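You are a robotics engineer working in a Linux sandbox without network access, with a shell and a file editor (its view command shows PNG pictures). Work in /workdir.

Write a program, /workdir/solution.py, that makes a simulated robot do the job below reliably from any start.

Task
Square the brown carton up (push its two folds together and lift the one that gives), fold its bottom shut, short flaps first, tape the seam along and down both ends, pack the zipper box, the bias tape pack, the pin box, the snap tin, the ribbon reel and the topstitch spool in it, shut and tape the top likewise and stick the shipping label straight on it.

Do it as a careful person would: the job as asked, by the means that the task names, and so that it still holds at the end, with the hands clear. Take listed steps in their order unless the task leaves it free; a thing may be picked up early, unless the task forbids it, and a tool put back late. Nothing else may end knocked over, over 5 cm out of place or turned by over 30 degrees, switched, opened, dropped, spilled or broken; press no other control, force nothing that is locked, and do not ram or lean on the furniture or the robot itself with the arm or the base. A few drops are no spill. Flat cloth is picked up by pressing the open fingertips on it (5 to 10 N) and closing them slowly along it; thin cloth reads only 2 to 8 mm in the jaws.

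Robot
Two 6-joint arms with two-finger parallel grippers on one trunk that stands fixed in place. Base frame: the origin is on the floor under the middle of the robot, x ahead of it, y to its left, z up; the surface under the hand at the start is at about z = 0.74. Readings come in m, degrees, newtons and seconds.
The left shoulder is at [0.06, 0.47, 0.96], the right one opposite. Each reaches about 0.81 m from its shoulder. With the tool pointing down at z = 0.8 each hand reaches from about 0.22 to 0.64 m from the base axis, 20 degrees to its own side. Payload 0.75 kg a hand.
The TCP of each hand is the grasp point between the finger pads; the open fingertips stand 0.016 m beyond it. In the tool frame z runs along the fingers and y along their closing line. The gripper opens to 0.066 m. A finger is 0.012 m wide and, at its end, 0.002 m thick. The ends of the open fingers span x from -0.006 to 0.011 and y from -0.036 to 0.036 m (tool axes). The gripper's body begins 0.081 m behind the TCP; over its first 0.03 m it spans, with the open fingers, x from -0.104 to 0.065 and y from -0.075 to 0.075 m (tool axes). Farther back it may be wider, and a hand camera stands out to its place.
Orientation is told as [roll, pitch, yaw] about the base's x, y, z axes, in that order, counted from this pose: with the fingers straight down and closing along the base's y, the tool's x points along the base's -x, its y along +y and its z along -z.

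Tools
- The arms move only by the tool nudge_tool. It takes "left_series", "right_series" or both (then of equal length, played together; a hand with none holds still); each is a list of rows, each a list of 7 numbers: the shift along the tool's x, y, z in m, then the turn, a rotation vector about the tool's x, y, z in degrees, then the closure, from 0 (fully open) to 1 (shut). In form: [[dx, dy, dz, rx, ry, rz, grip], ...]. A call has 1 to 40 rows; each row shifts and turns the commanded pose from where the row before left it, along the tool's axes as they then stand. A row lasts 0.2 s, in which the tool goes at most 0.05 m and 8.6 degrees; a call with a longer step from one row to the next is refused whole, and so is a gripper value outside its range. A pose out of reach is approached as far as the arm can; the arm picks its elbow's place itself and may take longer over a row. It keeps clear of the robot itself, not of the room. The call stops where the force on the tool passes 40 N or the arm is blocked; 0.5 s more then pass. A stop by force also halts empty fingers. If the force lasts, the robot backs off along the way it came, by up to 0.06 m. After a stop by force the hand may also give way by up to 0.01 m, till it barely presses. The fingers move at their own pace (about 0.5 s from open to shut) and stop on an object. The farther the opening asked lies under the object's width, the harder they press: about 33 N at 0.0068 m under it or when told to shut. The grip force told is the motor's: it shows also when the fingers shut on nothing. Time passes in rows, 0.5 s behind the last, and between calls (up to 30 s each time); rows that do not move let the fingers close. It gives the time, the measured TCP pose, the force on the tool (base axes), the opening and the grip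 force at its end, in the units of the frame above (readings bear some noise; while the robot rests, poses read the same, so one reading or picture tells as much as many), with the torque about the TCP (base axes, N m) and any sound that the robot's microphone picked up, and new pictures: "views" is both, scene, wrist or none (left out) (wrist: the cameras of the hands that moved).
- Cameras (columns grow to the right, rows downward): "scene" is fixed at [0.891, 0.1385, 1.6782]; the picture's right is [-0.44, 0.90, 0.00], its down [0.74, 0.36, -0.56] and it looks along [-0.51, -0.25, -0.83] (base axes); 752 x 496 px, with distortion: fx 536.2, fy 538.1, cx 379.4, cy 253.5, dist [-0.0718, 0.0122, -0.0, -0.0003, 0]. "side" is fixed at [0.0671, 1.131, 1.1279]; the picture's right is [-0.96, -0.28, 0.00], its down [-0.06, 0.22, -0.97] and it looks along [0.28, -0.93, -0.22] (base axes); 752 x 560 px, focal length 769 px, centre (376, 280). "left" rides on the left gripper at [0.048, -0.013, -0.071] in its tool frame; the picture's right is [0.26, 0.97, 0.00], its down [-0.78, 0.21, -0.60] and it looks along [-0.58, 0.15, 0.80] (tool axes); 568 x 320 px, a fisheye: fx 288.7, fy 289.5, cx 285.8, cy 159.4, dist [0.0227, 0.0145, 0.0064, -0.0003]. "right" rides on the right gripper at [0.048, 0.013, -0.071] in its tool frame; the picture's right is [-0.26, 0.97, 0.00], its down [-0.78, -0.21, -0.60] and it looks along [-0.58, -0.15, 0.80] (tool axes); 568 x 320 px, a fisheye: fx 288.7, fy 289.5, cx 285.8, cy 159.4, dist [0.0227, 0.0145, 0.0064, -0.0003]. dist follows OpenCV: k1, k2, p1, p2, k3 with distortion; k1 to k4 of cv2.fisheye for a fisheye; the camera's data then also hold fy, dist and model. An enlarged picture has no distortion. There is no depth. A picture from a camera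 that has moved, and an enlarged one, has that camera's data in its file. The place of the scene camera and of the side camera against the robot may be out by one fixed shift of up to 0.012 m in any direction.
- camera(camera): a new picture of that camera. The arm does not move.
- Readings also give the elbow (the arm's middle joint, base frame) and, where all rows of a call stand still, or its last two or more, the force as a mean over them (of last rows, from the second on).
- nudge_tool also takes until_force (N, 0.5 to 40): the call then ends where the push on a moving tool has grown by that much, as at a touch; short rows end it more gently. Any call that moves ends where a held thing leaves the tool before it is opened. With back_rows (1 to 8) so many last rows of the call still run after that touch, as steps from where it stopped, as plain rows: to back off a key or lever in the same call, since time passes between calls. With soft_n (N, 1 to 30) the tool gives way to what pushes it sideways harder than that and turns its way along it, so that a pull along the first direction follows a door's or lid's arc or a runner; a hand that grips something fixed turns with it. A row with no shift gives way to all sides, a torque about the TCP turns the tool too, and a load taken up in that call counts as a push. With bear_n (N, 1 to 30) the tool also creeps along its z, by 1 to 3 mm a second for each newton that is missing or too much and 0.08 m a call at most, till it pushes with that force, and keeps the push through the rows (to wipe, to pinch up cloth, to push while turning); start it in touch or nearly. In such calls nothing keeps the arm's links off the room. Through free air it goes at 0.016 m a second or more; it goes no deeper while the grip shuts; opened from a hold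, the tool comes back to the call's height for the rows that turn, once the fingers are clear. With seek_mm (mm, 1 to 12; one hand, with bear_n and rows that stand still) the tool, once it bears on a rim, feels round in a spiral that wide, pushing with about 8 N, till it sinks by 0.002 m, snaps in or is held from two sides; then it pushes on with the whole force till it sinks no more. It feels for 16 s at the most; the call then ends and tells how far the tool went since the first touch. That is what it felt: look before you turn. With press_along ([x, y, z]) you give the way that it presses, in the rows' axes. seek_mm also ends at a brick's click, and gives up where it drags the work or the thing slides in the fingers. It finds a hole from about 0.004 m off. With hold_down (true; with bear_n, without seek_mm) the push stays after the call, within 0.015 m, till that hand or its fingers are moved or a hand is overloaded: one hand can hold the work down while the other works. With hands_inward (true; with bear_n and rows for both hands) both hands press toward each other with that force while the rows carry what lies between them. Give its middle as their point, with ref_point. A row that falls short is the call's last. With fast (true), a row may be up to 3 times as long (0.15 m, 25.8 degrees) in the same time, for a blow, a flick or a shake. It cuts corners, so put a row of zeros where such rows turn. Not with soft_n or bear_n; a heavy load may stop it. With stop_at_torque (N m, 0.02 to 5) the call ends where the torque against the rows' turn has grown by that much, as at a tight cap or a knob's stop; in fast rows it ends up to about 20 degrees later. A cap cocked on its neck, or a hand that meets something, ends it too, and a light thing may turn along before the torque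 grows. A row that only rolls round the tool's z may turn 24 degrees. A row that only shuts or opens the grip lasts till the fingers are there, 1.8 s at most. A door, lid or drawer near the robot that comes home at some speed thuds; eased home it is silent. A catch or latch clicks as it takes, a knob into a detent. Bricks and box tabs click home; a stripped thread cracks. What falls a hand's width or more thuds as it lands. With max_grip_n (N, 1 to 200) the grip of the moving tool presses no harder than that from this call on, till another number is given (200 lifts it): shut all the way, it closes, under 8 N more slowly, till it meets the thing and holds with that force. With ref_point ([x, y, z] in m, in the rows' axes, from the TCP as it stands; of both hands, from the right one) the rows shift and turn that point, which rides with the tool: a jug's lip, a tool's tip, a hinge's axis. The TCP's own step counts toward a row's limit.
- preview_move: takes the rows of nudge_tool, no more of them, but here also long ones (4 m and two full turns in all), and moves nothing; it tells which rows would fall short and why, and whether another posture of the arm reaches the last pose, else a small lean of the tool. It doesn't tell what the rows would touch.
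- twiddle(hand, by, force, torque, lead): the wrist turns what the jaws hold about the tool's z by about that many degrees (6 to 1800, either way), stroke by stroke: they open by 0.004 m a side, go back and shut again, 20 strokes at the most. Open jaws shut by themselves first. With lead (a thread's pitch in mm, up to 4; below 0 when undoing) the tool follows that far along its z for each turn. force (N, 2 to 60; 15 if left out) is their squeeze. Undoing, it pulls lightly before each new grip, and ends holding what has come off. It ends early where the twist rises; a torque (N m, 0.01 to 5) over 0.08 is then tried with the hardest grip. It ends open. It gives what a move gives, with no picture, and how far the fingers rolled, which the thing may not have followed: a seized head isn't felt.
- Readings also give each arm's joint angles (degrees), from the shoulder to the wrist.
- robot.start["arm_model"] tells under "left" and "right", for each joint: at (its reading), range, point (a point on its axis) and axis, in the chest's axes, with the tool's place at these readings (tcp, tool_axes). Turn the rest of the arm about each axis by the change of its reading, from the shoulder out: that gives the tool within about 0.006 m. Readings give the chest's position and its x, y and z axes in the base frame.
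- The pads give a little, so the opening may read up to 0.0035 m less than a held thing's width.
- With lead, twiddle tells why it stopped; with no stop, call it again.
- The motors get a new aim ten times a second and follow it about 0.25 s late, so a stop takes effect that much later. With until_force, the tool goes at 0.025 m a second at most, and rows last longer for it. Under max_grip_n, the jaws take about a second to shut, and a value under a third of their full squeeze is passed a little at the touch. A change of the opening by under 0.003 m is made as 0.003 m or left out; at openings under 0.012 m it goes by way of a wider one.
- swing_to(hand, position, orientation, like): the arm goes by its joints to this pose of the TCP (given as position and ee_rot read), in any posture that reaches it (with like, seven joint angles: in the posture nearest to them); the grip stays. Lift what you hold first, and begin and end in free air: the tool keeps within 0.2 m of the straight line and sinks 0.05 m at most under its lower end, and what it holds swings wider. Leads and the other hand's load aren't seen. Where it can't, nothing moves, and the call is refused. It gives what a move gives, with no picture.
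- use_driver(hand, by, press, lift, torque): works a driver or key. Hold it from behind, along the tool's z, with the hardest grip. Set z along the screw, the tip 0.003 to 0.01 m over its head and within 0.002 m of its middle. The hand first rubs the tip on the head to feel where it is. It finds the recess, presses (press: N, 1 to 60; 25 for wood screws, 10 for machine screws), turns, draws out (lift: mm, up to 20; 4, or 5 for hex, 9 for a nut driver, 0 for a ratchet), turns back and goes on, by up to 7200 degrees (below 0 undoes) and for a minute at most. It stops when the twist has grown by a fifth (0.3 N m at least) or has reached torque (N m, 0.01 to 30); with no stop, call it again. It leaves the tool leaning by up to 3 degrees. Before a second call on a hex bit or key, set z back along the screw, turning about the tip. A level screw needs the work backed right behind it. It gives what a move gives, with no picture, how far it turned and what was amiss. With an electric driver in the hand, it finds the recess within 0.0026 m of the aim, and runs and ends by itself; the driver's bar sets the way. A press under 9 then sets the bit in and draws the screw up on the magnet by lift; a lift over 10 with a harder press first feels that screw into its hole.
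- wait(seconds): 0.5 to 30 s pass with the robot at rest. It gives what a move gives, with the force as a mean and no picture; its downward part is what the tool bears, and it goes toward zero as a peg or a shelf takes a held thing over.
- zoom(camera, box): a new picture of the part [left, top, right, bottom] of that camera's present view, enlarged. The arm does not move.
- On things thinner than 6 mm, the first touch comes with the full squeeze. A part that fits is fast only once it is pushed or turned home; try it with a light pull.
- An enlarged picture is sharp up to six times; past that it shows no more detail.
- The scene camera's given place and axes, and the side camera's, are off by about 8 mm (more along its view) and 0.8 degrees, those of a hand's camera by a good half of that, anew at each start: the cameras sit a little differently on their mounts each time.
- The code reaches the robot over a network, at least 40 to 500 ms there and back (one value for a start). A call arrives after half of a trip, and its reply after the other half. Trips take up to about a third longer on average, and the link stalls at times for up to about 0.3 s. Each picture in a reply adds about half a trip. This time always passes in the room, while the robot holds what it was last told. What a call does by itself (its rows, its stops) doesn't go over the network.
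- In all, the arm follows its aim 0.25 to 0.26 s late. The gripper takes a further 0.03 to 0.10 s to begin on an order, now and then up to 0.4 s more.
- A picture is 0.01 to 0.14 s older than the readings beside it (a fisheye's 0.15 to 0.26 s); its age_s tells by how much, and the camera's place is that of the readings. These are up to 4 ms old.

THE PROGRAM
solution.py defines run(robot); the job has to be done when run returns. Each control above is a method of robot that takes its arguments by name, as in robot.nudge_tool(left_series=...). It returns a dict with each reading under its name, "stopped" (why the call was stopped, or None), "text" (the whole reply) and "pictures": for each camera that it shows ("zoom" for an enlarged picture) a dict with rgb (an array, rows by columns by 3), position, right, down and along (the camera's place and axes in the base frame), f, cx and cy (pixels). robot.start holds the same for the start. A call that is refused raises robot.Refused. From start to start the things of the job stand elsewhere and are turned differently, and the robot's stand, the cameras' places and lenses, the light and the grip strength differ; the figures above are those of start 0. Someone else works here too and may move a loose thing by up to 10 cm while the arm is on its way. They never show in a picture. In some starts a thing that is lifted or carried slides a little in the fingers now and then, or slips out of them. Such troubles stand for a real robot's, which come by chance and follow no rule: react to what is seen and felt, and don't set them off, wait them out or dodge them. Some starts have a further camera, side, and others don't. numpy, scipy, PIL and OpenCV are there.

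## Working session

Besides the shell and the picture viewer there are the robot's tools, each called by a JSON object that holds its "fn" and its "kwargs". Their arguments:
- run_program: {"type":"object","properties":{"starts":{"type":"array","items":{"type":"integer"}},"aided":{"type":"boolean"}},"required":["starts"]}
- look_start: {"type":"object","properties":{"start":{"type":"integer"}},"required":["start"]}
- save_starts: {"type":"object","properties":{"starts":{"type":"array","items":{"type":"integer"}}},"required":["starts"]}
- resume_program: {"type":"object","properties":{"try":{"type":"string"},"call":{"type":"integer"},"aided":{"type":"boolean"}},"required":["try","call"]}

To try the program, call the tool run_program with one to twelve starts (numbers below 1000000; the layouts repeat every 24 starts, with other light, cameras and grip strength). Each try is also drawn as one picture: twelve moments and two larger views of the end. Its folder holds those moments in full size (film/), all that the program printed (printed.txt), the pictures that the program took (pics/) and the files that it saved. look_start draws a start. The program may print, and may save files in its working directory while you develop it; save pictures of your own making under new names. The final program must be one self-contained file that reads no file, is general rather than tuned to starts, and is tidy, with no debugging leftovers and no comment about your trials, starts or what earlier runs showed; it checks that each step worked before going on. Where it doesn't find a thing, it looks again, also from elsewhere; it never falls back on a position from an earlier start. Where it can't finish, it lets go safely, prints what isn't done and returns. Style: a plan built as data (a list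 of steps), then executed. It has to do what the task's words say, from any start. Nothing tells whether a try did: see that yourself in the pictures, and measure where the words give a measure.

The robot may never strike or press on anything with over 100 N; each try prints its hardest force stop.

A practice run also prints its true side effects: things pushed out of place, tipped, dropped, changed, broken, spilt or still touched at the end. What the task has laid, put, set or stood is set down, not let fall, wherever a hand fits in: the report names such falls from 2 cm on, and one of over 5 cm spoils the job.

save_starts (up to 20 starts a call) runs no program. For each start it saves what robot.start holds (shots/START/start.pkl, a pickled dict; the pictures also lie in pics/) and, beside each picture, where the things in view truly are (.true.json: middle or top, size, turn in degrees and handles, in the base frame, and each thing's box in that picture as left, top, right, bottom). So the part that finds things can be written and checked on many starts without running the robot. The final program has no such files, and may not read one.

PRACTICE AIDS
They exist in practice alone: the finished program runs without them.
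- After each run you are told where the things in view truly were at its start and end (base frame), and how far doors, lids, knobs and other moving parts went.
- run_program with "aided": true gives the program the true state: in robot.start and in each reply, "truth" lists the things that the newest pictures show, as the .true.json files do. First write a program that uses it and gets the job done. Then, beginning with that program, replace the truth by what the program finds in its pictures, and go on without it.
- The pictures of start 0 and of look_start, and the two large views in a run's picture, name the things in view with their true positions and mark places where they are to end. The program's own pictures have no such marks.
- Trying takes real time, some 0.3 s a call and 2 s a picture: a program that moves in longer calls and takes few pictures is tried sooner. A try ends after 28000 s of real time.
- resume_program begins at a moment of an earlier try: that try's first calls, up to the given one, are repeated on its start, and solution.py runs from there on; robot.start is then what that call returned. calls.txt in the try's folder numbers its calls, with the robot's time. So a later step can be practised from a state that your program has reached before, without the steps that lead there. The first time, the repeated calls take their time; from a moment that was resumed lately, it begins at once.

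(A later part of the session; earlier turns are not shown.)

```bash
cd /workdir/runs; echo 4; sed -n 109,137p 084_start4/log.txt | cut -c1-230; echo 5; sed -n 122,182p 084_start5/log.txt | cut -c1-260; echo 11; sed -n 104,172p 084_start11/log.txt | cut -c1-260
```

```text
4
== lay_on_side [] call 337 t=655
   [340] carton 456,-183,-43 sh 88 fl 89,90,89,90 q0.71/362 err 3,-4,0 sh 88 fl 90,92,90,92 
   [346] pinched: l e=0,2,-7 F=-5,6,1 w=2.6 r e=4,-5,5 F=10,-3,-1 w=0.0   [346] T carton(389,-239,884 yaw -43.0 tilt 88)  bt=3 lt=34 lw=87 rb=92 rt=0 rw=87
== set_upright [] call 351 t=693
   [354] carton 404,-201,-49 sh 88 fl 88,90,89,90 q0.79/250 err 2,-3,0 sh 88 fl 90,91,90,90 
   [359] pinched: l e=0,-1,-2 F=-3,3,1 w=2.6 r e=-1,0,0 F=1,1,0 w=65.8   [359] T carton(366,-226,743 yaw -48.0 tilt 1)  bb=90 bt=0 ft=0 lb=90 lt=16 lw=87
== centre_carton [] call 362 t=726
   [365] carton 432,-148,-48 sh 92 fl 1,1,0,14 q0.84/384 err 3,-3,0 sh 92 fl 0,1,0,15 
== spread_long_flaps [] call 365 t=731
   [372] carton 430,-149,-48 sh 92 fl -47,1,-48,15 q0.88/387 err 3,-2,0 sh 92 fl -47,1,-48,15 
== pack ['pin box'] call 373 t=761
   [376] pin box 450,400,0 moved 0,0,0 s0.90 err 2,-1,0 z 740 tilt 0
   [378] pin box 449,401,0 moved -1,1,0 s0.88 err 1,0,0 z 740 tilt 0
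      shut 0.0450
      put 0.0450 lag 0.0002
   [391] pin box 336,70,42 moved 1,1,0 s0.59 err 3,0,0 z 740 tilt 0
   [393] pin box None moved none s0.31 err none z 740 tilt 0
   [396] pin box 337,69,42 moved 0,0,0 s0.61 err 4,-1,0 z 740 tilt 0
   [398] pin box None moved none s0.30 err none z 740 tilt 0
   [401] pin box 336,70,42 moved 0,0,0 s0.60 err 3,0,0 z 740 tilt 0
   [403] pin box None moved none s0.30 err none z 740 tilt 0
   [406] pin box 336,69,42 moved 0,0,0 s0.61 err 3,-1,0 z 740 tilt 0
   [408] pin box None moved none s0.30 err none z 740 tilt 0
   [411] pin box 336,69,42 moved 0,0,0 s0.60 err 3,-1,0 z 740 tilt 0
   [413] pin box None moved none s0.29 err none z 740 tilt 0
   [416] pin box 336,70,42 moved 0,0,0 s0.60 err 3,0,0 z 740 tilt 0
   [418] pin box None moved none s0.29 err none z 740 tilt 0
Setback in "pack pin box": the pin box could not be picked up
   SETBACK  419 Setback the pin box could not be picked up [1037, 1030, 348, 255]
5
== centre_carton [] call 396 t=849
   [399] carton 425,-147,-49 sh 92 fl 2,1,0,15 q0.85/382 err -3,-4,-1 sh 92 fl 1,1,1,15 
== spread_long_flaps [] call 399 t=854
   [406] carton 425,-148,-49 sh 92 fl -48,1,-48,15 q0.92/395 err -3,-3,0 sh 92 fl -48,1,-47,15 
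== pack ['pin box'] call 407 t=886
   [410] pin box 365,441,0 moved 5,1,0 s0.72 err 0,1,0 z 740 tilt 0
   [412] pin box 365,441,0 moved 0,0,0 s0.83 err 0,1,0 z 740 tilt 0
      shut 0.0449
      put 0.0449 lag 0.0022
   [425] pin box 338,70,43 moved 3,1,0 s0.95 err -1,-1,-1 z 740 tilt 0
   [427] pin box 338,70,43 moved 0,0,0 s0.94 err -1,-1,-1 z 740 tilt 0
      shut 0.0449
      put 0.0449 lag 0.0036
   [438] carton 425,-146,-49 sh 92 fl -49,1,-46,15 q0.91/226 err -3,-2,0 sh 92 fl -48,1,-47,15 pin(32,-32,19 t7)
   [438] pin box 418,-193,43 moved -7,-3,0 s0.67 err -4,-2,-1 z 744 tilt 7
== pack ['snap tin'] call 438 t=945
   [441] snap tin 523,284,21 moved 6,-1,0 s0.81 err -2,0,0 z 740 tilt 0
   [443] snap tin 523,285,21 moved 0,1,0 s0.85 err -2,1,0 z 740 tilt 0
      shut 0.0528
      put 0.0528 lag 0.0016
   [456] snap tin 339,71,43 moved 4,2,0 s0.79 err -1,0,0 z 740 tilt 0
   [458] snap tin 338,71,44 moved 0,0,0 s0.98 err -2,0,0 z 740 tilt 0
      shut 0.0526
      put 0.0526 lag 0.0026
   [469] carton 426,-145,-49 sh 92 fl -49,1,-45,15 q0.89/234 err -3,-2,0 sh 92 fl -48,1,-47,15 pin(31,-37,19 t7) sna(29,26,22 t7)
   [469] snap tin 461,-151,42 moved 0,1,0 s0.84 err -3,-1,0 z 742 tilt 7
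== pack ['ribbon reel'] call 469 t=1006
   [472] ribbon reel 355,721,0 moved -5,1,0 s0.68 err -4,5,0 z 740 tilt 0
   [474] ribbon reel 355,721,1 moved 0,0,0 s0.84 err -4,5,0 z 740 tilt 0
      shut 0.0528
      put 0.0528 lag 0.0020
   [487] ribbon reel 338,71,43 moved 3,2,0 s0.79 err -2,0,0 z 740 tilt 0
   [489] ribbon reel 338,71,44 moved 0,0,0 s0.68 err -2,0,0 z 740 tilt 0
      shut 0.0528
      put 0.0528 lag 0.0085
   [500] carton 426,-146,-49 sh 92 fl -49,1,-45,14 q0.88/217 err -2,-2,0 sh 92 fl -48,1,-47,14 pin(31,-41,19 t7) sna(30,22,22 t7) rib(-25,58,20 t6)
   [500] ribbon reel 451,-93,41 moved 3,1,0 s0.75 err -3,-4,0 z 743 tilt 6
== pack ['bias tape pack'] call 500 t=1069
   [503] bias tape pack 394,300,0 moved 4,0,0 s0.80 err 0,-1,-1 z 740 tilt 0
   [505] bias tape pack 393,301,0 moved -1,1,0 s0.87 err -1,0,-1 z 740 tilt 0
      shut 0.0487
      put 0.0487 lag 0.0025
   [518] bias tape pack 333,67,43 moved -2,-2,0 s0.95 err -2,-1,0 z 740 tilt 0
   [520] bias tape pack 333,67,43 moved 0,0,0 s0.97 err -2,-1,0 z 740 tilt 0
      shut 0.0487
   STOP 527 stopped in row 6 (right hand): the force on the tool passed its limit at 43 N (the readings are from after the stop); the commanded pose is now the measured one
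Setback in "pack bias tape pack": stopped in row 6 (right hand): the force on the tool passed its limit at 43 N (the readings are from after the stop); the commanded pose is now the measured one
   SETBACK  527 Setback stopped in row 6 (right hand): the force on the tool passed its limit  [1037, 1030, 353, 262]
   STOP 529 stopped in row 1 (right hand): the force on the tool changed by as much as was asked; the commanded pose now lies on the row's line, as far along as the tool go
== pack ['bias tape pack'] call 532 t=1130
   [535] bias tape pack None moved none s0.02 err none z 744 tilt 29
   [539] bias tape pack None moved None s0.39 err none z 744 tilt 29
   [542] bias tape pack None moved None s0.00 err none z 744 tilt 29
   [545] bias tape pack None moved None s0.18 err none z 744 tilt 29
   [548] bias tape pack None moved None s0.00 err none z 744 tilt 29
   [551] bias tape pack None moved None s0.07 err none z 744 tilt 29
   [554] bias tape pack None moved None s0.00 err none z 744 tilt 29
Setback in "pack bias tape pack": the bias tape pack is nowhere to be seen
   SETBACK  554 Setback the bias tape pack is nowhere to be seen [1037, 1030, 343, 323, 271, 252, 229]
== pack ['bias tape pack'] call 556 t=1177
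   [559] bias tape pack None moved none s0.01 err none z 744 tilt 29
11
   [356] carton 430,-145,-49 sh 92 fl 0,0,0,14 q0.87/400 err 8,-2,-1 sh 92 fl 0,0,1,15 
== spread_long_flaps [] call 356 t=679
   [363] carton 432,-144,-49 sh 92 fl -46,0,-45,15 q0.93/405 err 7,-3,0 sh 92 fl -46,0,-45,15 
== pack ['pin box'] call 364 t=706
   [367] pin box 360,440,0 moved 0,0,0 s0.84 err 10,1,0 z 740 tilt 0
   [369] pin box 360,440,-1 moved 0,0,0 s0.86 err 10,1,-1 z 740 tilt 0
      shut 0.0448
      put 0.0448 lag 0.0007
   [382] pin box 336,67,43 moved 1,-2,0 s0.95 err 7,-1,0 z 740 tilt 0
   [384] pin box 334,67,43 moved -1,0,0 s0.93 err 5,-1,0 z 740 tilt 0
      shut 0.0448
      put 0.0448 lag 0.0042
   [395] carton 432,-142,-49 sh 92 fl -46,-1,-44,15 q0.89/215 err 7,-2,0 sh 92 fl -46,0,-45,15 pin(29,-38,19 t8)
   [395] pin box 427,-190,41 moved -5,-4,0 s0.59 err 5,-1,0 z 744 tilt 8
== pack ['snap tin'] call 395 t=758
   [398] snap tin 515,297,5 moved 5,0,0 s0.81 err 10,0,0 z 740 tilt 0
   [400] snap tin 514,297,4 moved -1,1,0 s0.90 err 9,0,0 z 740 tilt 0
      shut 0.0530
      put 0.0530 lag 0.0007
   [413] snap tin 334,68,43 moved -1,-1,0 s0.91 err 6,-1,0 z 740 tilt 0
   [415] snap tin 333,69,44 moved 0,1,0 s0.96 err 5,0,0 z 740 tilt 0
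      shut 0.0530
   NOTE 420 heard: thud
   STOP 420 stopped in row 1 (right hand): the held thing left the tool; the commanded pose is now the measured one
      put 0.0000 lag 0.0000
   [426] carton 432,-142,-49 sh 92 fl -46,-1,-44,15 q0.89/210 err 7,-2,0 sh 92 fl -46,0,-45,15 pin(29,-38,19 t8)
   [426] snap tin 316,72,-60 moved -151,221,0 s0.51 err 8,-6,0 z 740 tilt 0
   [431] snap tin 316,76,-51 moved None s0.82 err 8,-2,0 z 740 tilt 0
Setback in "pack snap tin": the snap tin is not in the carton
   SETBACK  431 Setback the snap tin is not in the carton [1037, 1030, 358]
== pack ['snap tin'] call 433 t=817
   [436] snap tin 316,78,-55 moved 0,2,0 s0.90 err 8,0,0 z 740 tilt 0
   [438] snap tin 316,79,-55 moved 0,1,0 s0.95 err 8,1,0 z 740 tilt 0
      shut 0.0526
      put 0.0526 lag 0.0007
   [451] snap tin 335,68,43 moved 0,-1,0 s0.90 err 6,-1,0 z 740 tilt 0
   [453] snap tin 335,68,43 moved 0,0,0 s0.97 err 6,-1,0 z 740 tilt 0
      shut 0.0528
      put 0.0528 lag 0.0014
   [464] carton 432,-143,-49 sh 92 fl -47,-1,-43,15 q0.90/212 err 7,-2,0 sh 92 fl -46,0,-45,15 pin(28,-48,19 t8) sna(23,15,22 t7)
   [464] snap tin 463,-152,42 moved -4,-3,0 s0.73 err 5,-2,0 z 743 tilt 7
== pack ['ribbon reel'] call 464 t=869
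   [467] ribbon reel 362,721,0 moved 2,1,0 s0.76 err 11,2,0 z 740 tilt 0
   [469] ribbon reel 361,721,-2 moved 0,0,0 s0.83 err 10,2,0 z 740 tilt 0
      shut 0.0513
      put 0.0513 lag 0.0024
   [482] ribbon reel 335,67,43 moved 0,-2,0 s0.76 err 6,-1,0 z 740 tilt 0
   [484] ribbon reel 334,68,45 moved 0,0,0 s0.66 err 5,0,0 z 740 tilt 0
      shut 0.0509
      put 0.0509 lag 0.0066
   [495] carton 434,-142,-50 sh 92 fl -47,-1,-43,15 q0.88/216 err 7,-3,0 sh 92 fl -46,0,-45,14 pin(27,-50,19 t8) sna(26,12,22 t8) rib(-27,39,20 t5)
   [495] ribbon reel 453,-100,40 moved -4,-10,0 s0.62 err 7,-4,0 z 743 tilt 5
== pack ['bias tape pack'] call 495 t=923
   [498] bias tape pack 358,580,0 moved -2,0,0 s0.88 err 11,2,0 z 740 tilt 0
   [500] bias tape pack 358,580,0 moved -1,-1,0 s0.86 err 11,2,0 z 740 tilt 0
      shut 0.0488
      put 0.0488 lag 0.0008
   [513] bias tape pack 334,69,43 moved -1,0,0 s0.96 err 6,0,0 z 740 tilt 0
   [515] bias tape pack 333,69,43 moved -1,0,0 s0.95 err 5,0,0 z 740 tilt 0
      shut 0.0488
   STOP 522 stopped in row 6 (right hand): the force on the tool passed its limit at 48 N (the readings are from after the stop); the commanded pose is now the measured one
Setback in "pack bias tape pack": stopped in row 6 (right hand): the force on the tool passed its limit at 48 N (the readings are from after the stop); the commanded pose is now the measured one
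   SETBACK  522 Setback stopped in row 6 (right hand): the force on the tool passed its limit  [1037, 1030, 353, 262]
   STOP 524 stopped in row 1 (right hand): the force on the tool changed by as much as was asked; the commanded pose now lies on the row's line, as far along as the tool go
== pack ['bias tape pack'] call 527 t=980
   [530] bias tape pack None moved none s0.02 err none z 744 tilt 34
   [534] bias tape pack 404,-127,47 moved None s0.42 err 14,7,7 z 744 tilt 34
Setback in "pack bias tape pack": the bias tape pack is nowhere to be seen
   SETBACK  534 Setback the bias tape pack is nowhere to be seen [1037, 1030, 343, 323, 271, 252, 229]
```

```bash
cd /workdir/runs; echo 20; sed -n 28,68p 084_start20/log.txt | cut -c1-230; echo 19; sed -n 1,16p 084_start19/log.txt | cut -c1-230;  sed -n 44,64p 084_start19/log.txt | cut -c1-230; cat ../dev/core.py | sed -n 60,307p
```

```text
20
   [122] lifted 14 left -0.0001: l e=5,-10,21 F=-4,5,12 w=0.0 r e=-1,-1,-4 F=3,-4,-5 w=65.9   [122] T carton(515,-190,742 yaw -108.0 tilt 0)  bb=0 fb=0 lb=0 lw=16 rb=0 rw=16
   [124] lifted 40 left -0.0001: l e=6,-10,21 F=-2,2,10 w=0.0 r e=0,-1,-3 F=0,-2,-4 w=65.9   [124] T carton(515,-190,742 yaw -108.0 tilt 0)  bb=0 fb=0 lb=0 lw=40 rb=1 rw=40
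   [126] lifted 126 left -0.0001: l e=6,-10,21 F=-1,1,11 w=0.0 r e=1,-1,-1 F=-2,-2,1 w=65.9   [126] T carton(516,-189,742 yaw -107.0 tilt 0)  bb=0 fb=0 lb=0 rb=1 rt=0 rw=129
   [128] lifted all None: l e=17,-4,21 F=2,5,10 w=0.0 r e=12,-5,18 F=-11,-16,20 w=65.6   [128] T carton(532,-171,742 yaw -102.0 tilt 0)  bb=0 fb=0 lb=0 rb=2 rt=0 rw=135
   [135] flat 525,-170 -103 sh 79 q0.87/406 err 0,-3,-1 sh 78.8 tilt 0
== stand_up [] call 135 t=245
   [138] flat 524,-171 -103 sh 79 q0.87/388 err -1,-4,-1 sh 78.8 tilt 0
   [143] pinched: l e=2,-1,1 F=-2,4,1 w=2.4 r e=2,-1,1 F=-1,-2,1 w=3.2   [143] T carton(525,-190,743 yaw -103.0 tilt 1)  bb=0 fb=1 lb=1 lw=91 rb=-1 rw=91
== fold_short_flaps [] call 148 t=276
   [151] carton 432,-141,-44 sh 88 fl 0,18,-1,-5 q0.85/510 err -1,-2,0 sh 88 fl 1,18,0,-5 
   [158] carton 440,-146,-44 sh 88 fl 0,56,-2,57 q0.83/488 err 0,-1,0 sh 88 fl -1,56,-2,58 
== crease_short_flaps [] call 158 t=311
   STOP 162 stopped in row 7 (right hand): the held thing left the tool; the commanded pose is now the measured one
   [164] shut: l e=-1,2,-2 F=0,-1,2 w=65.9 r e=3,1,10 F=0,0,-4 w=17.3   [164] T carton(381,-214,883 yaw -41.0 tilt 90)  bb=-1 bt=0 fb=0 rb=160 rt=0 rw=87
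   [170] shut: l e=-1,3,-2 F=0,-1,0 w=65.9 r e=1,3,0 F=-2,-2,3 w=18.6   [170] T carton(372,-205,876 yaw -42.0 tilt 90)  bb=-1 bt=1 fb=0 lb=156 lt=0 lw=87
   [175] carton 425,-135,-43 sh 88 fl 0,91,-2,91 q0.84/475 err 0,-1,-1 sh 88 fl -1,92,-1,91 
== brace_feet [] call 175 t=344
   [181] pinched: l e=0,2,-5 F=-5,8,1 w=3.0 r e=5,-6,0 F=10,-2,0 w=0.0   [181] T carton(352,-198,879 yaw -42.0 tilt 82)  bt=2 lt=27 lw=87 rb=92 rt=5 rw=87
   [189] carton 431,-157,-49 sh 88 fl 0,91,-2,84 q0.82/461 err 1,-2,-1 sh 88 fl -1,92,-1,84 
== fold_long_flaps [] call 189 t=377
   [194] pinched: l e=0,0,1 F=6,-5,2 w=0.0 r e=-1,0,-2 F=2,0,-1 w=2.4   [194] T carton(362,-211,877 yaw -48.0 tilt 90)  bb=-1 fb=0 lb=84 lw=87 rb=91 rw=87
   [202] both held: l e=17,2,32 F=6,2,20 w=0.0 r e=4,2,11 F=-5,-1,25 w=0.0   [202] T carton(330,-239,876 yaw -48.0 tilt 90)  bb=44 fb=88 lb=89 lw=90 rb=93 rw=90
   [204] T carton(330,-239,876 yaw -48.0 tilt 90)  bb=44 fb=88 lb=89 lw=90 rb=93 rw=90
Setback in "fold long flaps": the carton is not seen clearly
   SETBACK  204 Setback the carton is not seen clearly [1037, 1030, 708, 143]
== fold_long_flaps [] call 210 t=418
   [213] carton 423,-44,-35 sh 91 fl 49,91,16,84 q0.83/402 err 1,-2,0 sh 91 fl 51,91,16,87 
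   STOP 215 stopped in row 11 (left hand): the force on the tool passed its limit at 46 N (the readings are from after the stop); the commanded pose is now the measured one
Setback in "fold long flaps": stopped in row 11 (left hand): the force on the tool passed its limit at 46 N (the readings are from after the stop); the commanded pose is now the measured one
   SETBACK  215 Setback stopped in row 11 (left hand): the force on the tool passed its limit  [1037, 1030, 704]
== fold_long_flaps [] call 219 t=440
   [222] carton 452,-20,-27 sh 88 fl 52,103,23,89 q0.75/392 err 3,-5,-1 sh 88 fl 53,91,22,89 
   [225] both held: l e=5,0,18 F=2,4,10 w=0.0 r e=2,0,9 F=-3,-4,13 w=0.0   [225] T carton(411,-158,876 yaw -15.0 tilt 90)  bb=33 fb=90 lb=90 lw=87 rb=91 rw=87
   [227] T carton(411,-157,876 yaw -15.0 tilt 90)  bb=35 fb=90 lb=90 lw=87 rb=91 rw=87
Setback in "fold long flaps": the carton is not seen clearly
   SETBACK  227 Setback the carton is not seen clearly [1037, 1030, 708, 143]
== fold_long_flaps [] call 233 t=470
   [236] T carton(400,-211,876 yaw -13.0 tilt 90)  bb=19 fb=53 lb=88 lw=87 rb=91 rw=87
Setback in "fold long flaps": the carton is not seen clearly
   SETBACK  236 Setback the carton is not seen clearly [1037, 1030, 699, 150, 143]
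GAVE UP ('fold_long_flaps',)
19
== survey [] call 0 t=0
   [9] flat 408,-73 -69 sh 2 q0.90/385 err 0,-1,0 sh 2.0 tilt 0
   layout zip:-1,0,0 bia:0,0,0 pin:0,-1,0 sna:0,0,0 rib:-1,0,0 top:0,0,0 tap:1,-1,0 lab:-2,0,0
   [12] flat 408,-72 -69 sh 2 q0.87/273 err 0,0,0 sh 2.0 tilt 0
== clear_table [] call 12 t=18
   [15] pin box 323,180,-90 moved 2,0,0 s0.89 err 2,-1,0 z 740 tilt 0
   [17] pin box 323,181,-90 moved 0,1,0 s0.97 err 2,0,0 z 740 tilt 0
      shut 0.0448
      put 0.0451 lag 0.0009
== move_gun_aside [] call 26 t=44
   [28] tape gun 457,-446,10 moved 0,1,0 s0.80 err 1,0,0 z 740 tilt 0
   STOP 37 stopped in row 15 (right hand): the arm was blocked (hand on something outside); the commanded pose is now the measured one
Setback in "move gun aside": stopped in row 15 (right hand): the arm was blocked (hand on something outside); the commanded pose is now the measured one
   SETBACK  37 Setback stopped in row 15 (right hand): the arm was blocked (hand on something [1037, 1030, 846, 808, 157, 96]
== clear_table [] call 41 t=76
== move_gun_aside [] call 41 t=76
   [172] pinched: l e=1,0,-1 F=-2,1,0 w=0.0 r e=1,1,-4 F=2,2,1 w=2.2   [172] T carton(352,-236,876 yaw -51.0 tilt 90)  bb=0 fb=0 lb=85 lw=87 rb=91 rw=87
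   [180] both held: l e=15,1,31 F=6,2,17 w=0.0 r e=4,3,19 F=-4,-4,18 w=0.0   [180] T carton(361,-212,876 yaw -47.0 tilt 90)  bb=90 fb=90 lb=90 lw=87 rb=91 rw=87
   [182] carton 431,-155,-47 sh 90 fl 89,90,89,90 q0.92/99 err 4,0,0 sh 88 fl 90,91,90,90 
   [188] carton 421,-161,-48 sh 88 fl 90,90,89,90 q0.94/266 err 3,-1,-1 sh 88 fl 90,91,90,90 
== take_gun [] call 188 t=365
   [190] tape gun 461,-630,12 moved 4,0,0 s0.69
   STOP 196 stopped in row 11 (right hand): the arm was blocked (hand on something outside); the commanded pose is now the measured one
Setback in "take gun": stopped in row 11 (right hand): the arm was blocked (hand on something outside); the commanded pose is now the measured one
   SETBACK  196 Setback stopped in row 11 (right hand): the arm was blocked (hand on something [1037, 1030, 852]
== fold_long_flaps [] call 201 t=396
   [204] carton 423,-162,-47 sh 88 fl 52,90,51,88 q0.80/395 err 3,-1,0 sh 88 fl 53,91,53,89 
   [207] both held: l e=6,2,19 F=2,3,12 w=0.0 r e=4,3,19 F=-4,-3,20 w=0.0   [207] T carton(358,-215,876 yaw -47.0 tilt 90)  bb=90 fb=90 lb=90 lw=87 rb=91 rw=87
   [209] carton 430,-163,-47 sh 91 fl 89,90,95,90 q0.92/121 err 7,-4,0 sh 88 fl 90,91,90,90 
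   [215] carton 422,-162,-47 sh 88 fl 90,90,89,90 q0.94/267 err 2,-1,0 sh 88 fl 90,91,90,90 
== take_gun [] call 215 t=427
   [217] tape gun 467,-592,63 moved 6,38,0 s0.62
   STOP 225 stopped in row 4 (right hand): the force on the tool passed its limit at 47 N (the readings are from after the stop); the commanded pose is now the measured one
Setback in "take gun": stopped in row 4 (right hand): the force on the tool passed its limit at 47 N (the readings are from after the stop); the commanded pose is now the measured one
   SETBACK  225 Setback stopped in row 4 (right hand): the force on the tool passed its limit  [1037, 1030, 852]
== fold_long_flaps [] call 230 t=456
   [233] carton 423,-163,-47 sh 88 fl 52,87,51,95 q0.81/392 err 2,-1,0 sh 88 fl 53,91,53,89 
    def toward(self, other, share):
        return Frame(self.origin + (other.origin - self.origin) * share, self.yaw + (other.yaw - self.yaw) * share)

    def gap(self, other):
        return np.linalg.norm((other.origin - self.origin)[:2])

    def clearance(self, size, points):
        """The least distance of points from a box, or a cylinder, that stands here."""
        q = self.local(points) - Z * size[2] / 2
        if size[0] == size[1]:
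            out = np.c_[np.hypot(q[:, 0], q[:, 1]) - size[0] / 2, np.abs(q[:, 2]) - size[2] / 2]
        else:
            out = np.abs(q) - np.array(size) / 2
        return (np.linalg.norm(np.maximum(out, 0), axis=1) + np.minimum(out.max(axis=1), 0)).min()


# ---------------------------------------------------------------- arms

SIDES = ('left', 'right')
UPPER_ARM, FOREARM, HAND = vec(0.0595, 0, 0.3), 0.3, 0.2
JOINT_MIN, JOINT_MAX = vec(-170, -104, 6, -174, -104, -174), vec(170, 69, 176, 174, 125, 174)
WRIST_REACH = 0.593
ROW_SHIFT, ROW_TURN, CALL_ROWS = 0.0495, 8.5, 40
OPENING = 0.066
COMPLIANCE = vec(0, 0.52, 1.25, 2.0, 2.0, 3.0)


class Setback(Exception):
    """A step did not come out as it should."""


def other_wrist(q):
    return q * vec(1, 1, 1, 1, -1, 1) + vec(0, 0, 0, 180, 0, 180)


class Arm:
    """Kinematics of one arm, and a model of how its soft joints trail their command."""

    def __init__(self, side):
        self.side = side
        self.sign = 1.0 if side == 'right' else -1.0
        self.shoulder = vec(0.06, -0.47 * self.sign, 0.96)
        self.way, self.offsets = np.zeros((2, 6))
        self.grip = 0.0
        self.weight, self.weight_at = 0.0, np.zeros(3)

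    def read(self, reply):
        turn = Rotation.from_euler('xyz', reply[self.side + '_ee_rot'], degrees=True)
        self.told = (np.array(reply[self.side + '_position']), turn.as_matrix() @ TOOL_DOWN,
                     np.delete(np.array(reply[self.side + '_joint angles'], float), 2))
        self.p, self.R, self.q = self.corrected(*self.told)
        self.width = reply[self.side + '_width']
        self.force = np.array(reply[self.side + '_wrist_force'])

    def corrected(self, p, R, q):
        """Where the tool and the joints truly are at these readings."""
        read, true = self.chain(q), self.chain(q + self.offsets)
        return p + true[0] - read[0], true[1] @ read[1].T @ R, q + self.offsets

    def chain(self, q):
        """Tool pose, joint axes and points on them."""
        waist = rot(Z * self.sign * q[0])
        upper = waist @ rot(Y * q[1])
        elbow = self.shoulder + upper @ UPPER_ARM
        fore = upper @ rot(Y * q[2]) @ rot(Z * self.sign * q[3])
        wrist = elbow + FOREARM * fore[:, 2]
        R = fore @ rot(Y * q[4]) @ rot(Z * self.sign * q[5])
        axes = np.array([self.sign * Z, waist[:, 1], waist[:, 1], self.sign * fore[:, 2], fore[:, 1],
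                         self.sign * R[:, 2]])
        points = np.array([self.shoulder, self.shoulder, elbow, wrist, wrist, wrist])
        return wrist + HAND * R[:, 2], R, axes, points

    def joints(self, p, R, near=None):
        """Joint angles for a pose, in the wrist posture nearest to `near`; None if it is too far off."""
        w = p - HAND * R[:, 2] - self.shoulder
        a, b, d = np.linalg.norm(UPPER_ARM), FOREARM, np.linalg.norm(w)
        if d > a + b - 0.001:
            return None
        bend = np.arccos(np.clip((d * d - a * a - b * b) / (2 * a * b), -1, 1))
        rise = np.arctan2(np.hypot(w[0], w[1]), w[2]) - np.arctan2(b * np.sin(bend), a + b * np.cos(bend))
        waist, crook = np.arctan2(w[1], w[0]), np.arctan2(UPPER_ARM[0], UPPER_ARM[2])
        M = (rot(Z * np.degrees(waist)) @ rot(Y * np.degrees(rise + bend))).T @ R
        q = np.degrees([self.sign * waist, rise - crook, bend + crook, self.sign * np.arctan2(M[1, 2], M[0, 2]),
                        np.arccos(np.clip(M[2, 2], -1, 1)), self.sign * np.arctan2(M[2, 1], -M[2, 0])])
        if near is None:
            return q
        options = [q, other_wrist(q)]
        return min((near + wrap(option - near) for option in options), key=lambda o: np.abs(o - near).sum())

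    def bearing(self, place):
        return np.degrees(np.arctan2(*(place - self.shoulder)[1::-1]))

    def slack(self, p, R):
        """How much farther out the wrist could be at this pose."""
        return WRIST_REACH - np.linalg.norm(p - HAND * R[:, 2] - self.shoulder)

    def reaches(self, p, R):
        q = self.joints(p, R)
        return self.slack(p, R) > 0.004 and (q > JOINT_MIN).all() and (q < JOINT_MAX - 1).all()

    def lag(self, q, way):
        """How far each joint rests from its command after turning the given way: offset and sag less friction."""
        p, R, axes, points = self.chain(q)
        lever = -np.cross(axes, p - 0.11 * R[:, 2] - points)[:, 2]
        burden = -np.cross(axes, p + R @ self.weight_at - points)[:, 2] * self.weight
        friction = vec(0.22, 0.33 + 1.7 * abs(lever[1]), 0.5, 0.18, 0.28, 0.22)
        return self.offsets + vec(0, 2.4, 1.3, 5.0, 3.0, 0) * lever + COMPLIANCE * burden - way * friction

    def rebase(self):
        """In free air the command follows from the readings."""
        self.goal = (self.p, self.R)
        self.goal_q = self.joints(self.p, self.R, self.q)
        if self.goal_q is None:
            self.goal_q = self.q
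        self.aim = self.chain(self.goal_q - self.lag(self.goal_q, self.way))[:2]

    def solve(self, p, R, near=None):
        """Joint angles for a pose; one just out of reach is drawn toward the shoulder."""
        inward = unit(self.shoulder - p + HAND * R[:, 2])
        for self.short in np.arange(0, 0.09, 0.002):
            q = self.joints(p + inward * self.short, R, near)
            if q is not None and q[1] < JOINT_MAX[1] and (near is None or ((q > JOINT_MIN) & (q < JOINT_MAX)).all()):
                return q
        raise Setback(f'the {self.side} arm does not reach {np.round(p, 3)}')

    def command(self, p, R):
        """The pose to ask for, so that the arm comes to the one given."""
        q = self.solve(p, R, self.goal_q)
        self.way = np.clip(self.way + (q - self.goal_q) / 0.15, -1, 1)
        self.goal, self.goal_q = (p, R), q
        return self.chain(q - self.lag(q, self.way))[:2]


def between(a, b, share):
    return a[0] + (b[0] - a[0]) * share, a[1] @ rot(rotvec(a[1].T @ b[1]) * share)


def together(poses):
    return {side: [pose[side] for pose in poses] for side in poses[0]}


def row_count(a, b, shift, turn):
    return max(1, int(np.ceil(max(np.linalg.norm(b[0] - a[0]) / shift,
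                                  np.linalg.norm(rotvec(a[1].T @ b[1])) / turn) - 1e-6)))


class Rig:
    """Moves both hands through waypoints given in the base frame."""

    def __init__(self, robot):
        self.robot = robot
        self.arms = {side: Arm(side) for side in SIDES}
        self.left, self.right = self.arms['left'], self.arms['right']
        self.note(robot.start)
        for arm in self.arms.values():
            arm.rebase()
            arm.sent = arm.aim

    def note(self, reply):
        self.reply = reply
        for arm in self.arms.values():
            arm.read(reply)

    def heard(self, sound):
        return bool(re.search(rf'heard:.*\b{sound}', self.reply['text']))

    def call(self, name, **arguments):
        return getattr(self.robot, name)(**arguments)

    def move(self, left=None, right=None, **options):
        """Waypoints are (place, axes, closure); None or a missing entry keeps the value before."""
        paths = {side: path if isinstance(path, list) else [path]
                 for side, path in zip(SIDES, (left, right)) if path is not None}
        for _ in range(6):
            paths = paths and self.follow(paths, **options)

    def follow(self, paths, speed=0.2, spin=38.0, free=SIDES, rest=0, **options):
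        """`free` names the hands that end in free air. Returns what is left of the paths if the jaws ran empty."""
        rows, marks = {side: [] for side in paths}, []
        played = next(iter(rows.values()))
        for index in range(max(map(len, paths.values()))):
            starts, ends = {}, {}
            for side, path in paths.items():
                arm = self.arms[side]
                p, R, grip = (*path[min(index, len(path) - 1)], None, None)[:3]
                starts[side], arm.grip = arm.goal, arm.grip if grip is None else float(grip)
                ends[side] = (arm.goal[0] if p is None else p, arm.goal[1] if R is None else R, arm.grip)
            count = max(row_count(starts[side], ends[side], speed * 0.2, spin * 0.2) for side in paths)
            for step in range(1, count + 1):
                self.add_rows(rows, {side: self.arms[side].command(*between(starts[side], ends[side], step / count))
                                     for side in paths})
            marks.append((len(played), ends))
        for _ in range(rest):
            self.add_rows(rows, {side: self.arms[side].aim for side in paths})
        for first in range(0, len(played), CALL_ROWS):
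            series = {side + '_series': rows[side][first:first + CALL_ROWS] for side in paths}
            self.note(self.call('nudge_tool', views='none', **series, **options))
            if stopped := self.reply['stopped']:
                break
        for side in paths:
            arm = self.arms[side]
            if stopped or side in free:
                arm.rebase()
            if stopped:
                arm.aim = arm.told[:2]
            arm.sent = arm.aim
        if stopped and 'left the tool' in stopped and not self.right.weight:
            done = first + int((re.findall(r'row (\d+)', stopped) or [CALL_ROWS])[0])
            return together([ends for count, ends in marks if count >= done] or [marks[-1][1]])
        if stopped and 'until_force' not in options:
            raise Setback(stopped)
        return None

    def regain(self):
        """Forgets moves that were planned but not made."""
        for arm in self.arms.values():
            arm.rebase()
            arm.aim = arm.sent

    def swing(self, flipped=(), **poses):
        """Takes hands through free air by their joints; `flipped` names those that end with the wrist bent back."""
        ends = {side: self.arms[side].solve(*pose[:2]) for side, pose in poses.items()}
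        ends = {side: wrap(other_wrist(q)) if side in flipped or abs(q[3]) > 135 else q
                for side, q in ends.items()}
        count = int(max(np.abs(q - self.arms[side].goal_q).max() for side, q in ends.items()) / 4) + 1
        paths = {side: [(*self.arms[side].chain(between_joints)[:2], (*poses[side], None)[2])
                        for between_joints in np.linspace(self.arms[side].goal_q, q, count + 1)[1:]]
                 for side, q in ends.items()}
        self.move(**paths, speed=0.24, spin=42, rest=1)

    def add_rows(self, rows, aims):
        starts = {side: self.arms[side].aim for side in aims}
        count = max(row_count(starts[side], aims[side], ROW_SHIFT, ROW_TURN) for side in aims)
        for side, aim in aims.items():
            arm = self.arms[side]
            for step in range(1, count + 1):
                (p, R), arm.aim = arm.aim, between(starts[side], aim, step / count)
                rows[side].append([*map(float, R.T @ (arm.aim[0] - p)), *map(float, rotvec(R.T @ arm.aim[1])),
                                   arm.grip])

    def settle(self, within=0.002, tries=3, **poses):
        """Corrects hands in free air until they read close to their poses."""
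        for _ in range(tries):
            poses = {side: pose for side, pose in poses.items()
                     if np.linalg.norm(self.arms[side].p - pose[0]) > within}
            if not poses:
                return
            self.move(**poses, rest=1)
```

```bash
cd /workdir/runs; sed -n 1,22p 084_start19/log.txt | cut -c1-200 | tail -8; cat ../dev/pk.py; ls 084_start19 | head -100 | tr '\n' ' '; sed -n 25,40p 084_start19/calls.txt | cut -c1-200; cat ../dev/eyes.py
```

```text
== clear_table [] call 41 t=76
== move_gun_aside [] call 41 t=76
== square_up [] call 41 t=76
   [44] flat 408,-72 -69 sh 2 q0.87/273 err 0,0,0 sh 2.0 tilt 0
   [50] flat 479,-54 -87 sh 2 q0.88/279 err 1,2,0 sh 2.0 tilt 0
   [56] flat 492,-55 -109 sh 2 q0.89/286 err 2,0,0 sh 2.0 tilt 0
   [62] flat 494,-183 -110 sh 2 q0.88/276 err 1,1,0 sh 2.0 tilt 0
   [69] flat 496,-183 -110 sh 2 q0.88/281 err 1,1,0 sh 2.0 tilt 0
"""python3 dev/pk.py COLS WIDTH run/lookN[:cams] ..."""
import sys,pickle,cv2,glob,numpy as np
cols,w=int(sys.argv[1]),int(sys.argv[2]); ims=[]
for a in sys.argv[3:]:
    a,_,cams=a.partition(':'); r,n=a.split('/'); d=pickle.load(open(glob.glob(f'/workdir/runs/{r}/look{int(n):04d}.pkl')[0],'rb'))
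    for c,p in d['pics'].items():
        if cams and c not in cams.split(','): continue
        im=cv2.imdecode(p['rgb'],1)[:,:,::-1]; h=int(w*.6); s=min(w/im.shape[1],h/im.shape[0]); im=cv2.resize(im,None,fx=s,fy=s,interpolation=cv2.INTER_AREA)
        t=np.zeros((h,w,3),np.uint8); t[:im.shape[0],:im.shape[1]]=im[:h,:w]; cv2.putText(t,f'{n} {c}',(4,14),0,.45,(0,255,255),1); ims.append(t)
while len(ims)%cols: ims.append(ims[0]*0)
cv2.imwrite('/tmp/m.png',np.vstack([np.hstack(ims[i:i+cols]) for i in range(0,len(ims),cols)]))
calls.txt film film.png log.txt look0003.pkl look0006.pkl look0009.pkl look0012.pkl look0015.pkl look0017.pkl look0028.pkl look0044.pkl look0050.pkl look0056.pkl look0062.pkl look0069.pkl look0086.pkl look0100.pkl look0102.pkl look0104.pkl look0106.pkl look0113.pkl look0116.pkl look0121.pkl look0129.pkl look0136.pkl look0142.pkl look0148.pkl look0153.pkl look0159.pkl look0167.pkl look0172.pkl look0180.pkl look0182.pkl look0188.pkl look0190.pkl look0204.pkl look0207.pkl look0209.pkl look0215.pkl look0217.pkl look0233.pkl look0236.pkl look0238.pkl look0244.pkl look0246.pkl look0262.pkl look0265.pkl look0267.pkl look0273.pkl look0275.pkl pics printed.txt s0.pkl s113.pkl s12.pkl s126.pkl s136.pkl s153.pkl s167.pkl s188.pkl s201.pkl s215.pkl s230.pkl s244.pkl s259.pkl s26.pkl s273.pkl s41.pkl solution.py 25 42.5 s nudge_tool
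26 44.5 s nudge_tool
27 46.6 s nudge_tool
28 46.7 s camera
29 55.4 s nudge_tool
30 57.3 s nudge_tool
31 58.3 s nudge_tool
32 59.7 s nudge_tool
33 61.6 s nudge_tool
34 64.2 s nudge_tool
35 66.2 s nudge_tool
36 67.5 s nudge_tool
37 71.1 s nudge_tool
38 72.5 s nudge_tool
39 73.9 s nudge_tool
40 75.1 s nudge_tool
from sight import *
from scipy.linalg import block_diag

# ---------------------------------------------------------------- finding things

TABLE = 0.74
CAMERA_PLAY = np.diag([0.15] * 3 + [0.0007] * 3)
FINGER_HULL = np.array([(np.interp(z, (-0.065, -0.019, 0.016), xs), np.interp(z, (-0.065, -0.019, 0.016), ys), z)
                        for xs in ((-0.022, -0.01, -0.003), (0.03, 0.017, 0.008))
                        for ys in ((0, 0, 0), (0.042, 0.016, 0.001)) for z in np.linspace(-0.065, 0.016, 15)])
BODY_HULL = np.array([(x, y, z) for x in (-0.06, 0.065) for y in (-0.075, 0.075) for z in (-0.07, -0.15, -0.25)])
STUCK_LABEL = [box(0.114, 0.092, 0.0004, 'white')]
RAISED = {'tape gun': 0.029, 'label': 0.075}


def beyond(points, middle, half_length, half_width):
    """How far points lie outside an oblong whose middle is on the x axis."""
    return np.maximum(np.abs(points[..., 0] - middle) - half_length, np.abs(points[..., 1]) - half_width)


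class Eyes:
    """Finds things with the hands' cameras. Each good sighting also tells more about the joints' offsets."""

    def __init__(self, rig):
        self.rig, self.mounts, doubts = rig, {}, []
        for side, arm in rig.arms.items():
            self.mounts[side] = self.find_mount(rig.reply['pictures'][side], *arm.told[:2])
            shifts = self.levers(arm, arm.q, arm.p)[3:] / 0.004
            doubts += [np.linalg.cholesky(np.linalg.inv(np.eye(6) / 2.6 ** 2 + shifts.T @ shifts)), 0.4 * np.eye(3)]
        self.errors, self.doubt = np.zeros((2, 9)), block_diag(*doubts)

    @staticmethod
    def find_mount(data, p, R):
        """The camera's place and axes on its hand, from where the open fingers are in its picture."""
        picture = Picture(data)
        picture.place, picture.axes = (picture.place - p) @ R, R.T @ picture.axes
        fit = Fit([picture], [finger(1), finger(-1)], lambda _: [(np.zeros(3), np.eye(3))] * 2, [], [],
                  [np.diag([0.3] * 3 + [0.004] * 3)]).settle(28)
        return picture.pose(fit.unpack(fit.state)[1][0])

    @staticmethod
    def levers(arm, q, point):
        """How a point of the hand turns and shifts with each joint."""
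        axes, points = arm.chain(q)[2:]
        return np.vstack([axes.T, np.radians(np.cross(axes, point - points)).T])

    def take(self, *sides):
        pictures = []
        for side in sides:
            picture, arm = Picture(self.rig.call('camera', camera=side)['pictures'][side]), self.rig.arms[side]
            picture.side, picture.told = side, arm.told
            self.aim(picture)
            for other in self.rig.arms.values():
                hulls = [(FINGER_HULL + Y * other.width / 2) * (1, way, 1) for way in (1, -1)]
                for hull in hulls + [BODY_HULL] * (other is not arm):
                    picture.hide(other.p + hull @ other.R.T)
            pictures.append(picture)
        return pictures

    def aim(self, picture):
        """Sets a picture's camera by what is now known of the errors. Returns how it sways with their doubt."""
        arm, hand = self.rig.arms[picture.side], SIDES.index(picture.side)
        p, R, q = arm.corrected(*picture.told)
        R = R @ rot(self.errors[hand, 6:])
        picture.place, picture.axes = p + R @ self.mounts[picture.side][0], R @ self.mounts[picture.side][1]
        on_mount = np.vstack([R, np.radians(np.cross(R.T, picture.place - p)).T])
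        return np.hstack([self.levers(arm, q, picture.place), on_mount]) @ self.doubt[9 * hand:9 * hand + 9]

    def fit(self, pictures, solids, posing, guess, spread):
        sway = np.hstack([np.vstack([self.aim(picture) for picture in pictures]), block_diag(*[CAMERA_PLAY] * len(pictures))])
        return Fit(pictures, solids, posing, guess, spread, sway.reshape(len(pictures), 6, -1))

    def learn(self, fit):
        shared = slice(fit.count, fit.count + self.errors.size)
        self.errors += (self.doubt @ fit.state[shared]).reshape(2, 9)
        self.doubt = self.doubt @ np.linalg.cholesky(np.linalg.inv(fit.information + np.eye(len(fit.state)))[shared, shared])
        for errors, arm in zip(self.errors, self.rig.arms.values()):
            arm.offsets = errors[:6].copy()
            arm.p, arm.R, arm.q = arm.corrected(*arm.told)

    def accept(self, fit, what):
        quality, count = fit.quality()
        self.last = fit
        if quality < 0.5 or count < 20:
            raise Setback(f'{what} is not seen clearly')
        if quality > 0.7:
            self.learn(fit)

    def search(self, pictures, colour, height, pattern, yaws):
        """Slides and turns a pattern of weights over a plan of where a colour is. Returns where it matches best."""
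        def grid(xs, ys, z):
            return np.stack(np.meshgrid(xs, ys, [z], indexing='ij'), axis=-1)[:, :, 0]

        points, plan = grid(np.arange(0.1, 0.85, 0.005), np.arange(-0.7, 0.5, 0.005), TABLE + height), 0
        for picture in pictures:
            self.aim(picture)
            plan += picture.read((2 * picture.share(colour) - 1) * picture.clear, picture.project(points))
        around = grid(*[np.arange(-66, 67) * 0.005] * 2, 0)
        scores = np.array([cv2.filter2D(plan.clip(-1, 1), -1, np.float32(pattern(around @ rot(Z * yaw)))) for yaw in yaws])
        turn, row, column = np.unravel_index(scores.argmax(), scores.shape)
        return Frame(points[row, column], yaws[turn])

    # ------------------------------------------------------------ loose things

    def fit_things(self, pictures, places):
        def posing(numbers):
            return [(vec(x, y, place.origin[2]), rot(Z * yaw))
                    for (name, place), (x, y, yaw) in zip(places.items(), numbers.reshape(-1, 3)) for _ in SHAPES[name]]

        return self.fit(pictures, [solid for name in places for solid in SHAPES[name]], posing,
                        np.ravel([(*place.origin[:2], place.yaw) for place in places.values()]), (0.015, 0.015, 12) * len(places))

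    def try_place(self, pictures, name, guess):
        """Fits a thing's shape near a guess. Returns how surely it is there, and its place."""
        pictures = [picture for picture in pictures if picture.shows(guess.origin)] or pictures
        distance = np.linalg.norm(pictures[0].place - guess.origin)
        fit = self.fit_things(pictures, {name: guess}).settle(min(40, int(7 / distance)))
        quality, count = fit.quality()
        self.last = fit
        return quality * count / (count + 12), Frame((*fit.numbers[:2], guess.origin[2]), fit.numbers[2])

    def guesses(self, pictures, name, level):
        """Places for a thing, from the patches of its colour."""
        if name == 'label':
            yield self.search(pictures, 'bright', level - TABLE, lambda points: np.select(
                [beyond(points, 0, 0.057, 0.046) < 0, beyond(points, 0.026, 0.059, 0.06) < 0], [0.7, -1]), range(-42, 43, 6))
            return
        solid = SHAPES[name][0]
        middle, extent = solid.corners.mean(axis=0), np.ptp(solid.corners, axis=0)
        for picture in pictures:
            self.aim(picture)
            for outline in picture.patches(solid.colour):
                centre, size, yaw = cv2.minAreaRect(np.float32(picture.on_level(outline, level + middle[2])[:, :2]))
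                patch = Frame((*centre, level), wrap(yaw + 90 * (size[1] > size[0]), 180))
                if 0.45 * extent[:2].max() < max(size) < 1.3 * np.linalg.norm(extent) and 0.1 < centre[0] < 0.9:
                    for turn in (0, 180)[:1 + (name == 'tape gun')]:
                        yield Frame(Frame(patch.origin, patch.yaw + turn)(*-middle[:2], 0), patch.yaw + turn)

    def thing(self, pictures, name, expected=None):
        """The place of a thing, looked for first where it is expected; None if it is not seen."""
        tries = [self.try_place(pictures, name, expected)] if expected else []
        tries = [(sureness + 0.1 * (place.gap(expected) < 0.004), place) for sureness, place in tries]
        if not tries or tries[0][0] < 0.55:
            level = expected.origin[2] if expected else TABLE + RAISED.get(name, 0)
            tries += [self.try_place(pictures, name, guess) for guess in self.guesses(pictures, name, level)]
        sureness, place = max(tries, key=lambda result: result[0], default=(0, None))
        self.sure = sureness
        return place if sureness > 0.42 else None

    def layout(self, pictures):
        """The places of all loose things that are seen."""
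        places = {name: place for name in SHAPES if (place := self.thing(pictures, name))}
        if places:
            fit = self.fit_things(pictures, places).settle(12)
            self.learn(fit)
            places = {name: Frame((x, y, place.origin[2]), yaw)
                      for (name, place), (x, y, yaw) in zip(places.items(), fit.numbers.reshape(-1, 3))}
        return places

    def is_bare(self, pictures, spot, radius):
        """Whether nothing but table top is seen around a spot."""
        points = spot + radius * np.array([(x, y, 0) for x in np.linspace(-1, 1, 13) for y in np.linspace(-1, 1, 13)])
        seen = plain = 0
        for picture in pictures:
            pixels = picture.project(points[None])
            clear = picture.read(picture.clear, pixels)
            top = np.maximum(picture.share('white'), picture.share('wood')) * (picture.value > 75)
            seen, plain = seen + clear, plain + clear * picture.read(top, pixels)
        return np.mean(seen > 0.5) > 0.5 and np.sum(plain < 0.3 * seen) < 4

    # ------------------------------------------------------------ the carton

    def fit_flat(self, pictures, flat, shear):
        def posing(numbers):
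            x, y, yaw, opened = numbers[:4]
            place = Frame((x, y, TABLE), yaw)
            return carton_poses(place(0.085 * cosd(opened), 0, 0.004 + 0.085 * sind(opened)), place.R @ rot(X * 90), opened,
                                numbers[4:], np.zeros(4))

        return self.fit(pictures, CARTON_SOLIDS, posing, (*flat.origin[:2], flat.yaw, shear, 0, 0, 0, 0),
                        (0.02, 0.02, 5, 8 if shear > 5 else 2, 1, 2, 2, 2))

    def flat(self, pictures, expected, shears):
        """The place of the lying carton's lower wall, and how far the carton stands open."""
        def pattern(points):
            out = beyond(points, 0.085, 0.207, 0.134)
            return np.select([out < -0.025, out < 0, out < 0.025], [0.3, 1, -1])

        places = [self.search(pictures, 'brown', 0.008, pattern, range(-135, -44, 3))] + [expected] * bool(expected)
        fit = max((self.fit_flat(pictures, place, shear).settle(30) for place in places for shear in shears), key=Fit.score)
        self.accept(fit, 'the lying carton')
        return Frame((*fit.numbers[:2], TABLE), fit.numbers[2]), fit.numbers[3]

    def carton(self, pictures, expected, middle, roll, flaps, lower, loose):
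        """The place of the squared carton, the angle between its walls, and how far its upper flaps are folded in.

        The flaps named by `loose` may be far from the angles given."""
        def posing(numbers):
            place = Frame((*numbers[:2], TABLE), numbers[2])
            return carton_poses(place(*middle), place.R @ rot(X * roll), numbers[3], numbers[4:], [lower] * 4)

        def fit_at(place):
            return self.fit(pictures, CARTON_SOLIDS, posing, (*place.origin[:2], place.yaw, 90, *flaps),
                            (0.015, 0.015, 5, 3, *[7 if index in loose else 1.5 for index in range(4)])).settle(30)

        fit = fit_at(expected)
        if fit.quality()[0] < 0.75:
            tries = np.random.default_rng(0).uniform(-1, 1, (16, 3)) * (0.07, 0.07, 18)
            fit = max([fit] + [fit_at(Frame(expected(x, y, 0), expected.yaw + turn)) for x, y, turn in tries], key=Fit.score)
        for index in loose:
            fit.sweep(4 + index, [fit.numbers[4 + index], *range(-60, 125, 3)])
        self.accept(fit.settle(8), 'the carton')
        return Frame((*fit.numbers[:2], TABLE), fit.numbers[2]), fit.numbers[3], fit.numbers[4:]

    def roller(self, pictures, carton, rim, point, G):
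        """Where the gun's roller is against the shut carton, given a guess of that and of the gun's axes; or None."""
        def posing(numbers):
            place = Frame((*numbers[:2], TABLE), numbers[2])
            gun = place(*numbers[3:6]), place.R @ rot((*numbers[6:], 0)) @ G
            return carton_poses(place(0, 0, rim - 0.0495), place.R, 89, [90] * 4, [90 * (rim < 0.15)] * 4) + [gun] * 3

        fit = self.fit(pictures, CARTON_SOLIDS + TAPE_SOLIDS, posing, (*carton.origin[:2], carton.yaw, *point, 0, 0),
                       (0.008, 0.008, 2, 0.02, 0.012, 0.004, 2, 8)).settle(30)
        self.last = fit
        contour = fit.contours(3)[0]
        self.sure = contour.support[contour.owner >= len(CARTON_SOLIDS)].mean()
        return fit.numbers[3:6] if self.sure > 0.3 else None

    def stuck_label(self, pictures, expected):
        """The place of the label on the carton; None if it is not there."""
        fit = self.fit(pictures, STUCK_LABEL, lambda numbers: [(vec(*numbers[:2], expected.origin[2]), rot(Z * numbers[2]))],
                       (*expected.origin[:2], expected.yaw), (0.015, 0.015, 10)).settle(30)
        self.last = fit
        return Frame((*fit.numbers[:2], expected.origin[2]), fit.numbers[2]) if fit.quality()[0] > 0.5 else None

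    def taped(self, pictures, points, across, outward):
        """For each point on the carton, how much richer in colour it is than the card on both sides; nan if unseen."""
        band = points[:, None] + across * vec(-0.014, -0.009, 0.009, 0.014, -0.046, -0.038, 0.038, 0.046)[:, None]
        gains = np.full(len(points), np.nan)
        for picture in pictures:
            self.aim(picture)
            pixels = picture.project(band)
            seen = (picture.read(picture.clear, pixels) > 0.9) & (unit(picture.place - points.mean(axis=0)) @ outward > 0.3)
            richness = np.where(seen, picture.read(picture.richness, pixels), np.nan)
            for index in np.flatnonzero(seen[:, :4].all(axis=1) & seen[:, 4:].any(axis=1)):
                gains[index] = np.fmax(gains[index], np.median(richness[index, :4]) - np.nanmedian(richness[index, 4:]))
        return gains
```

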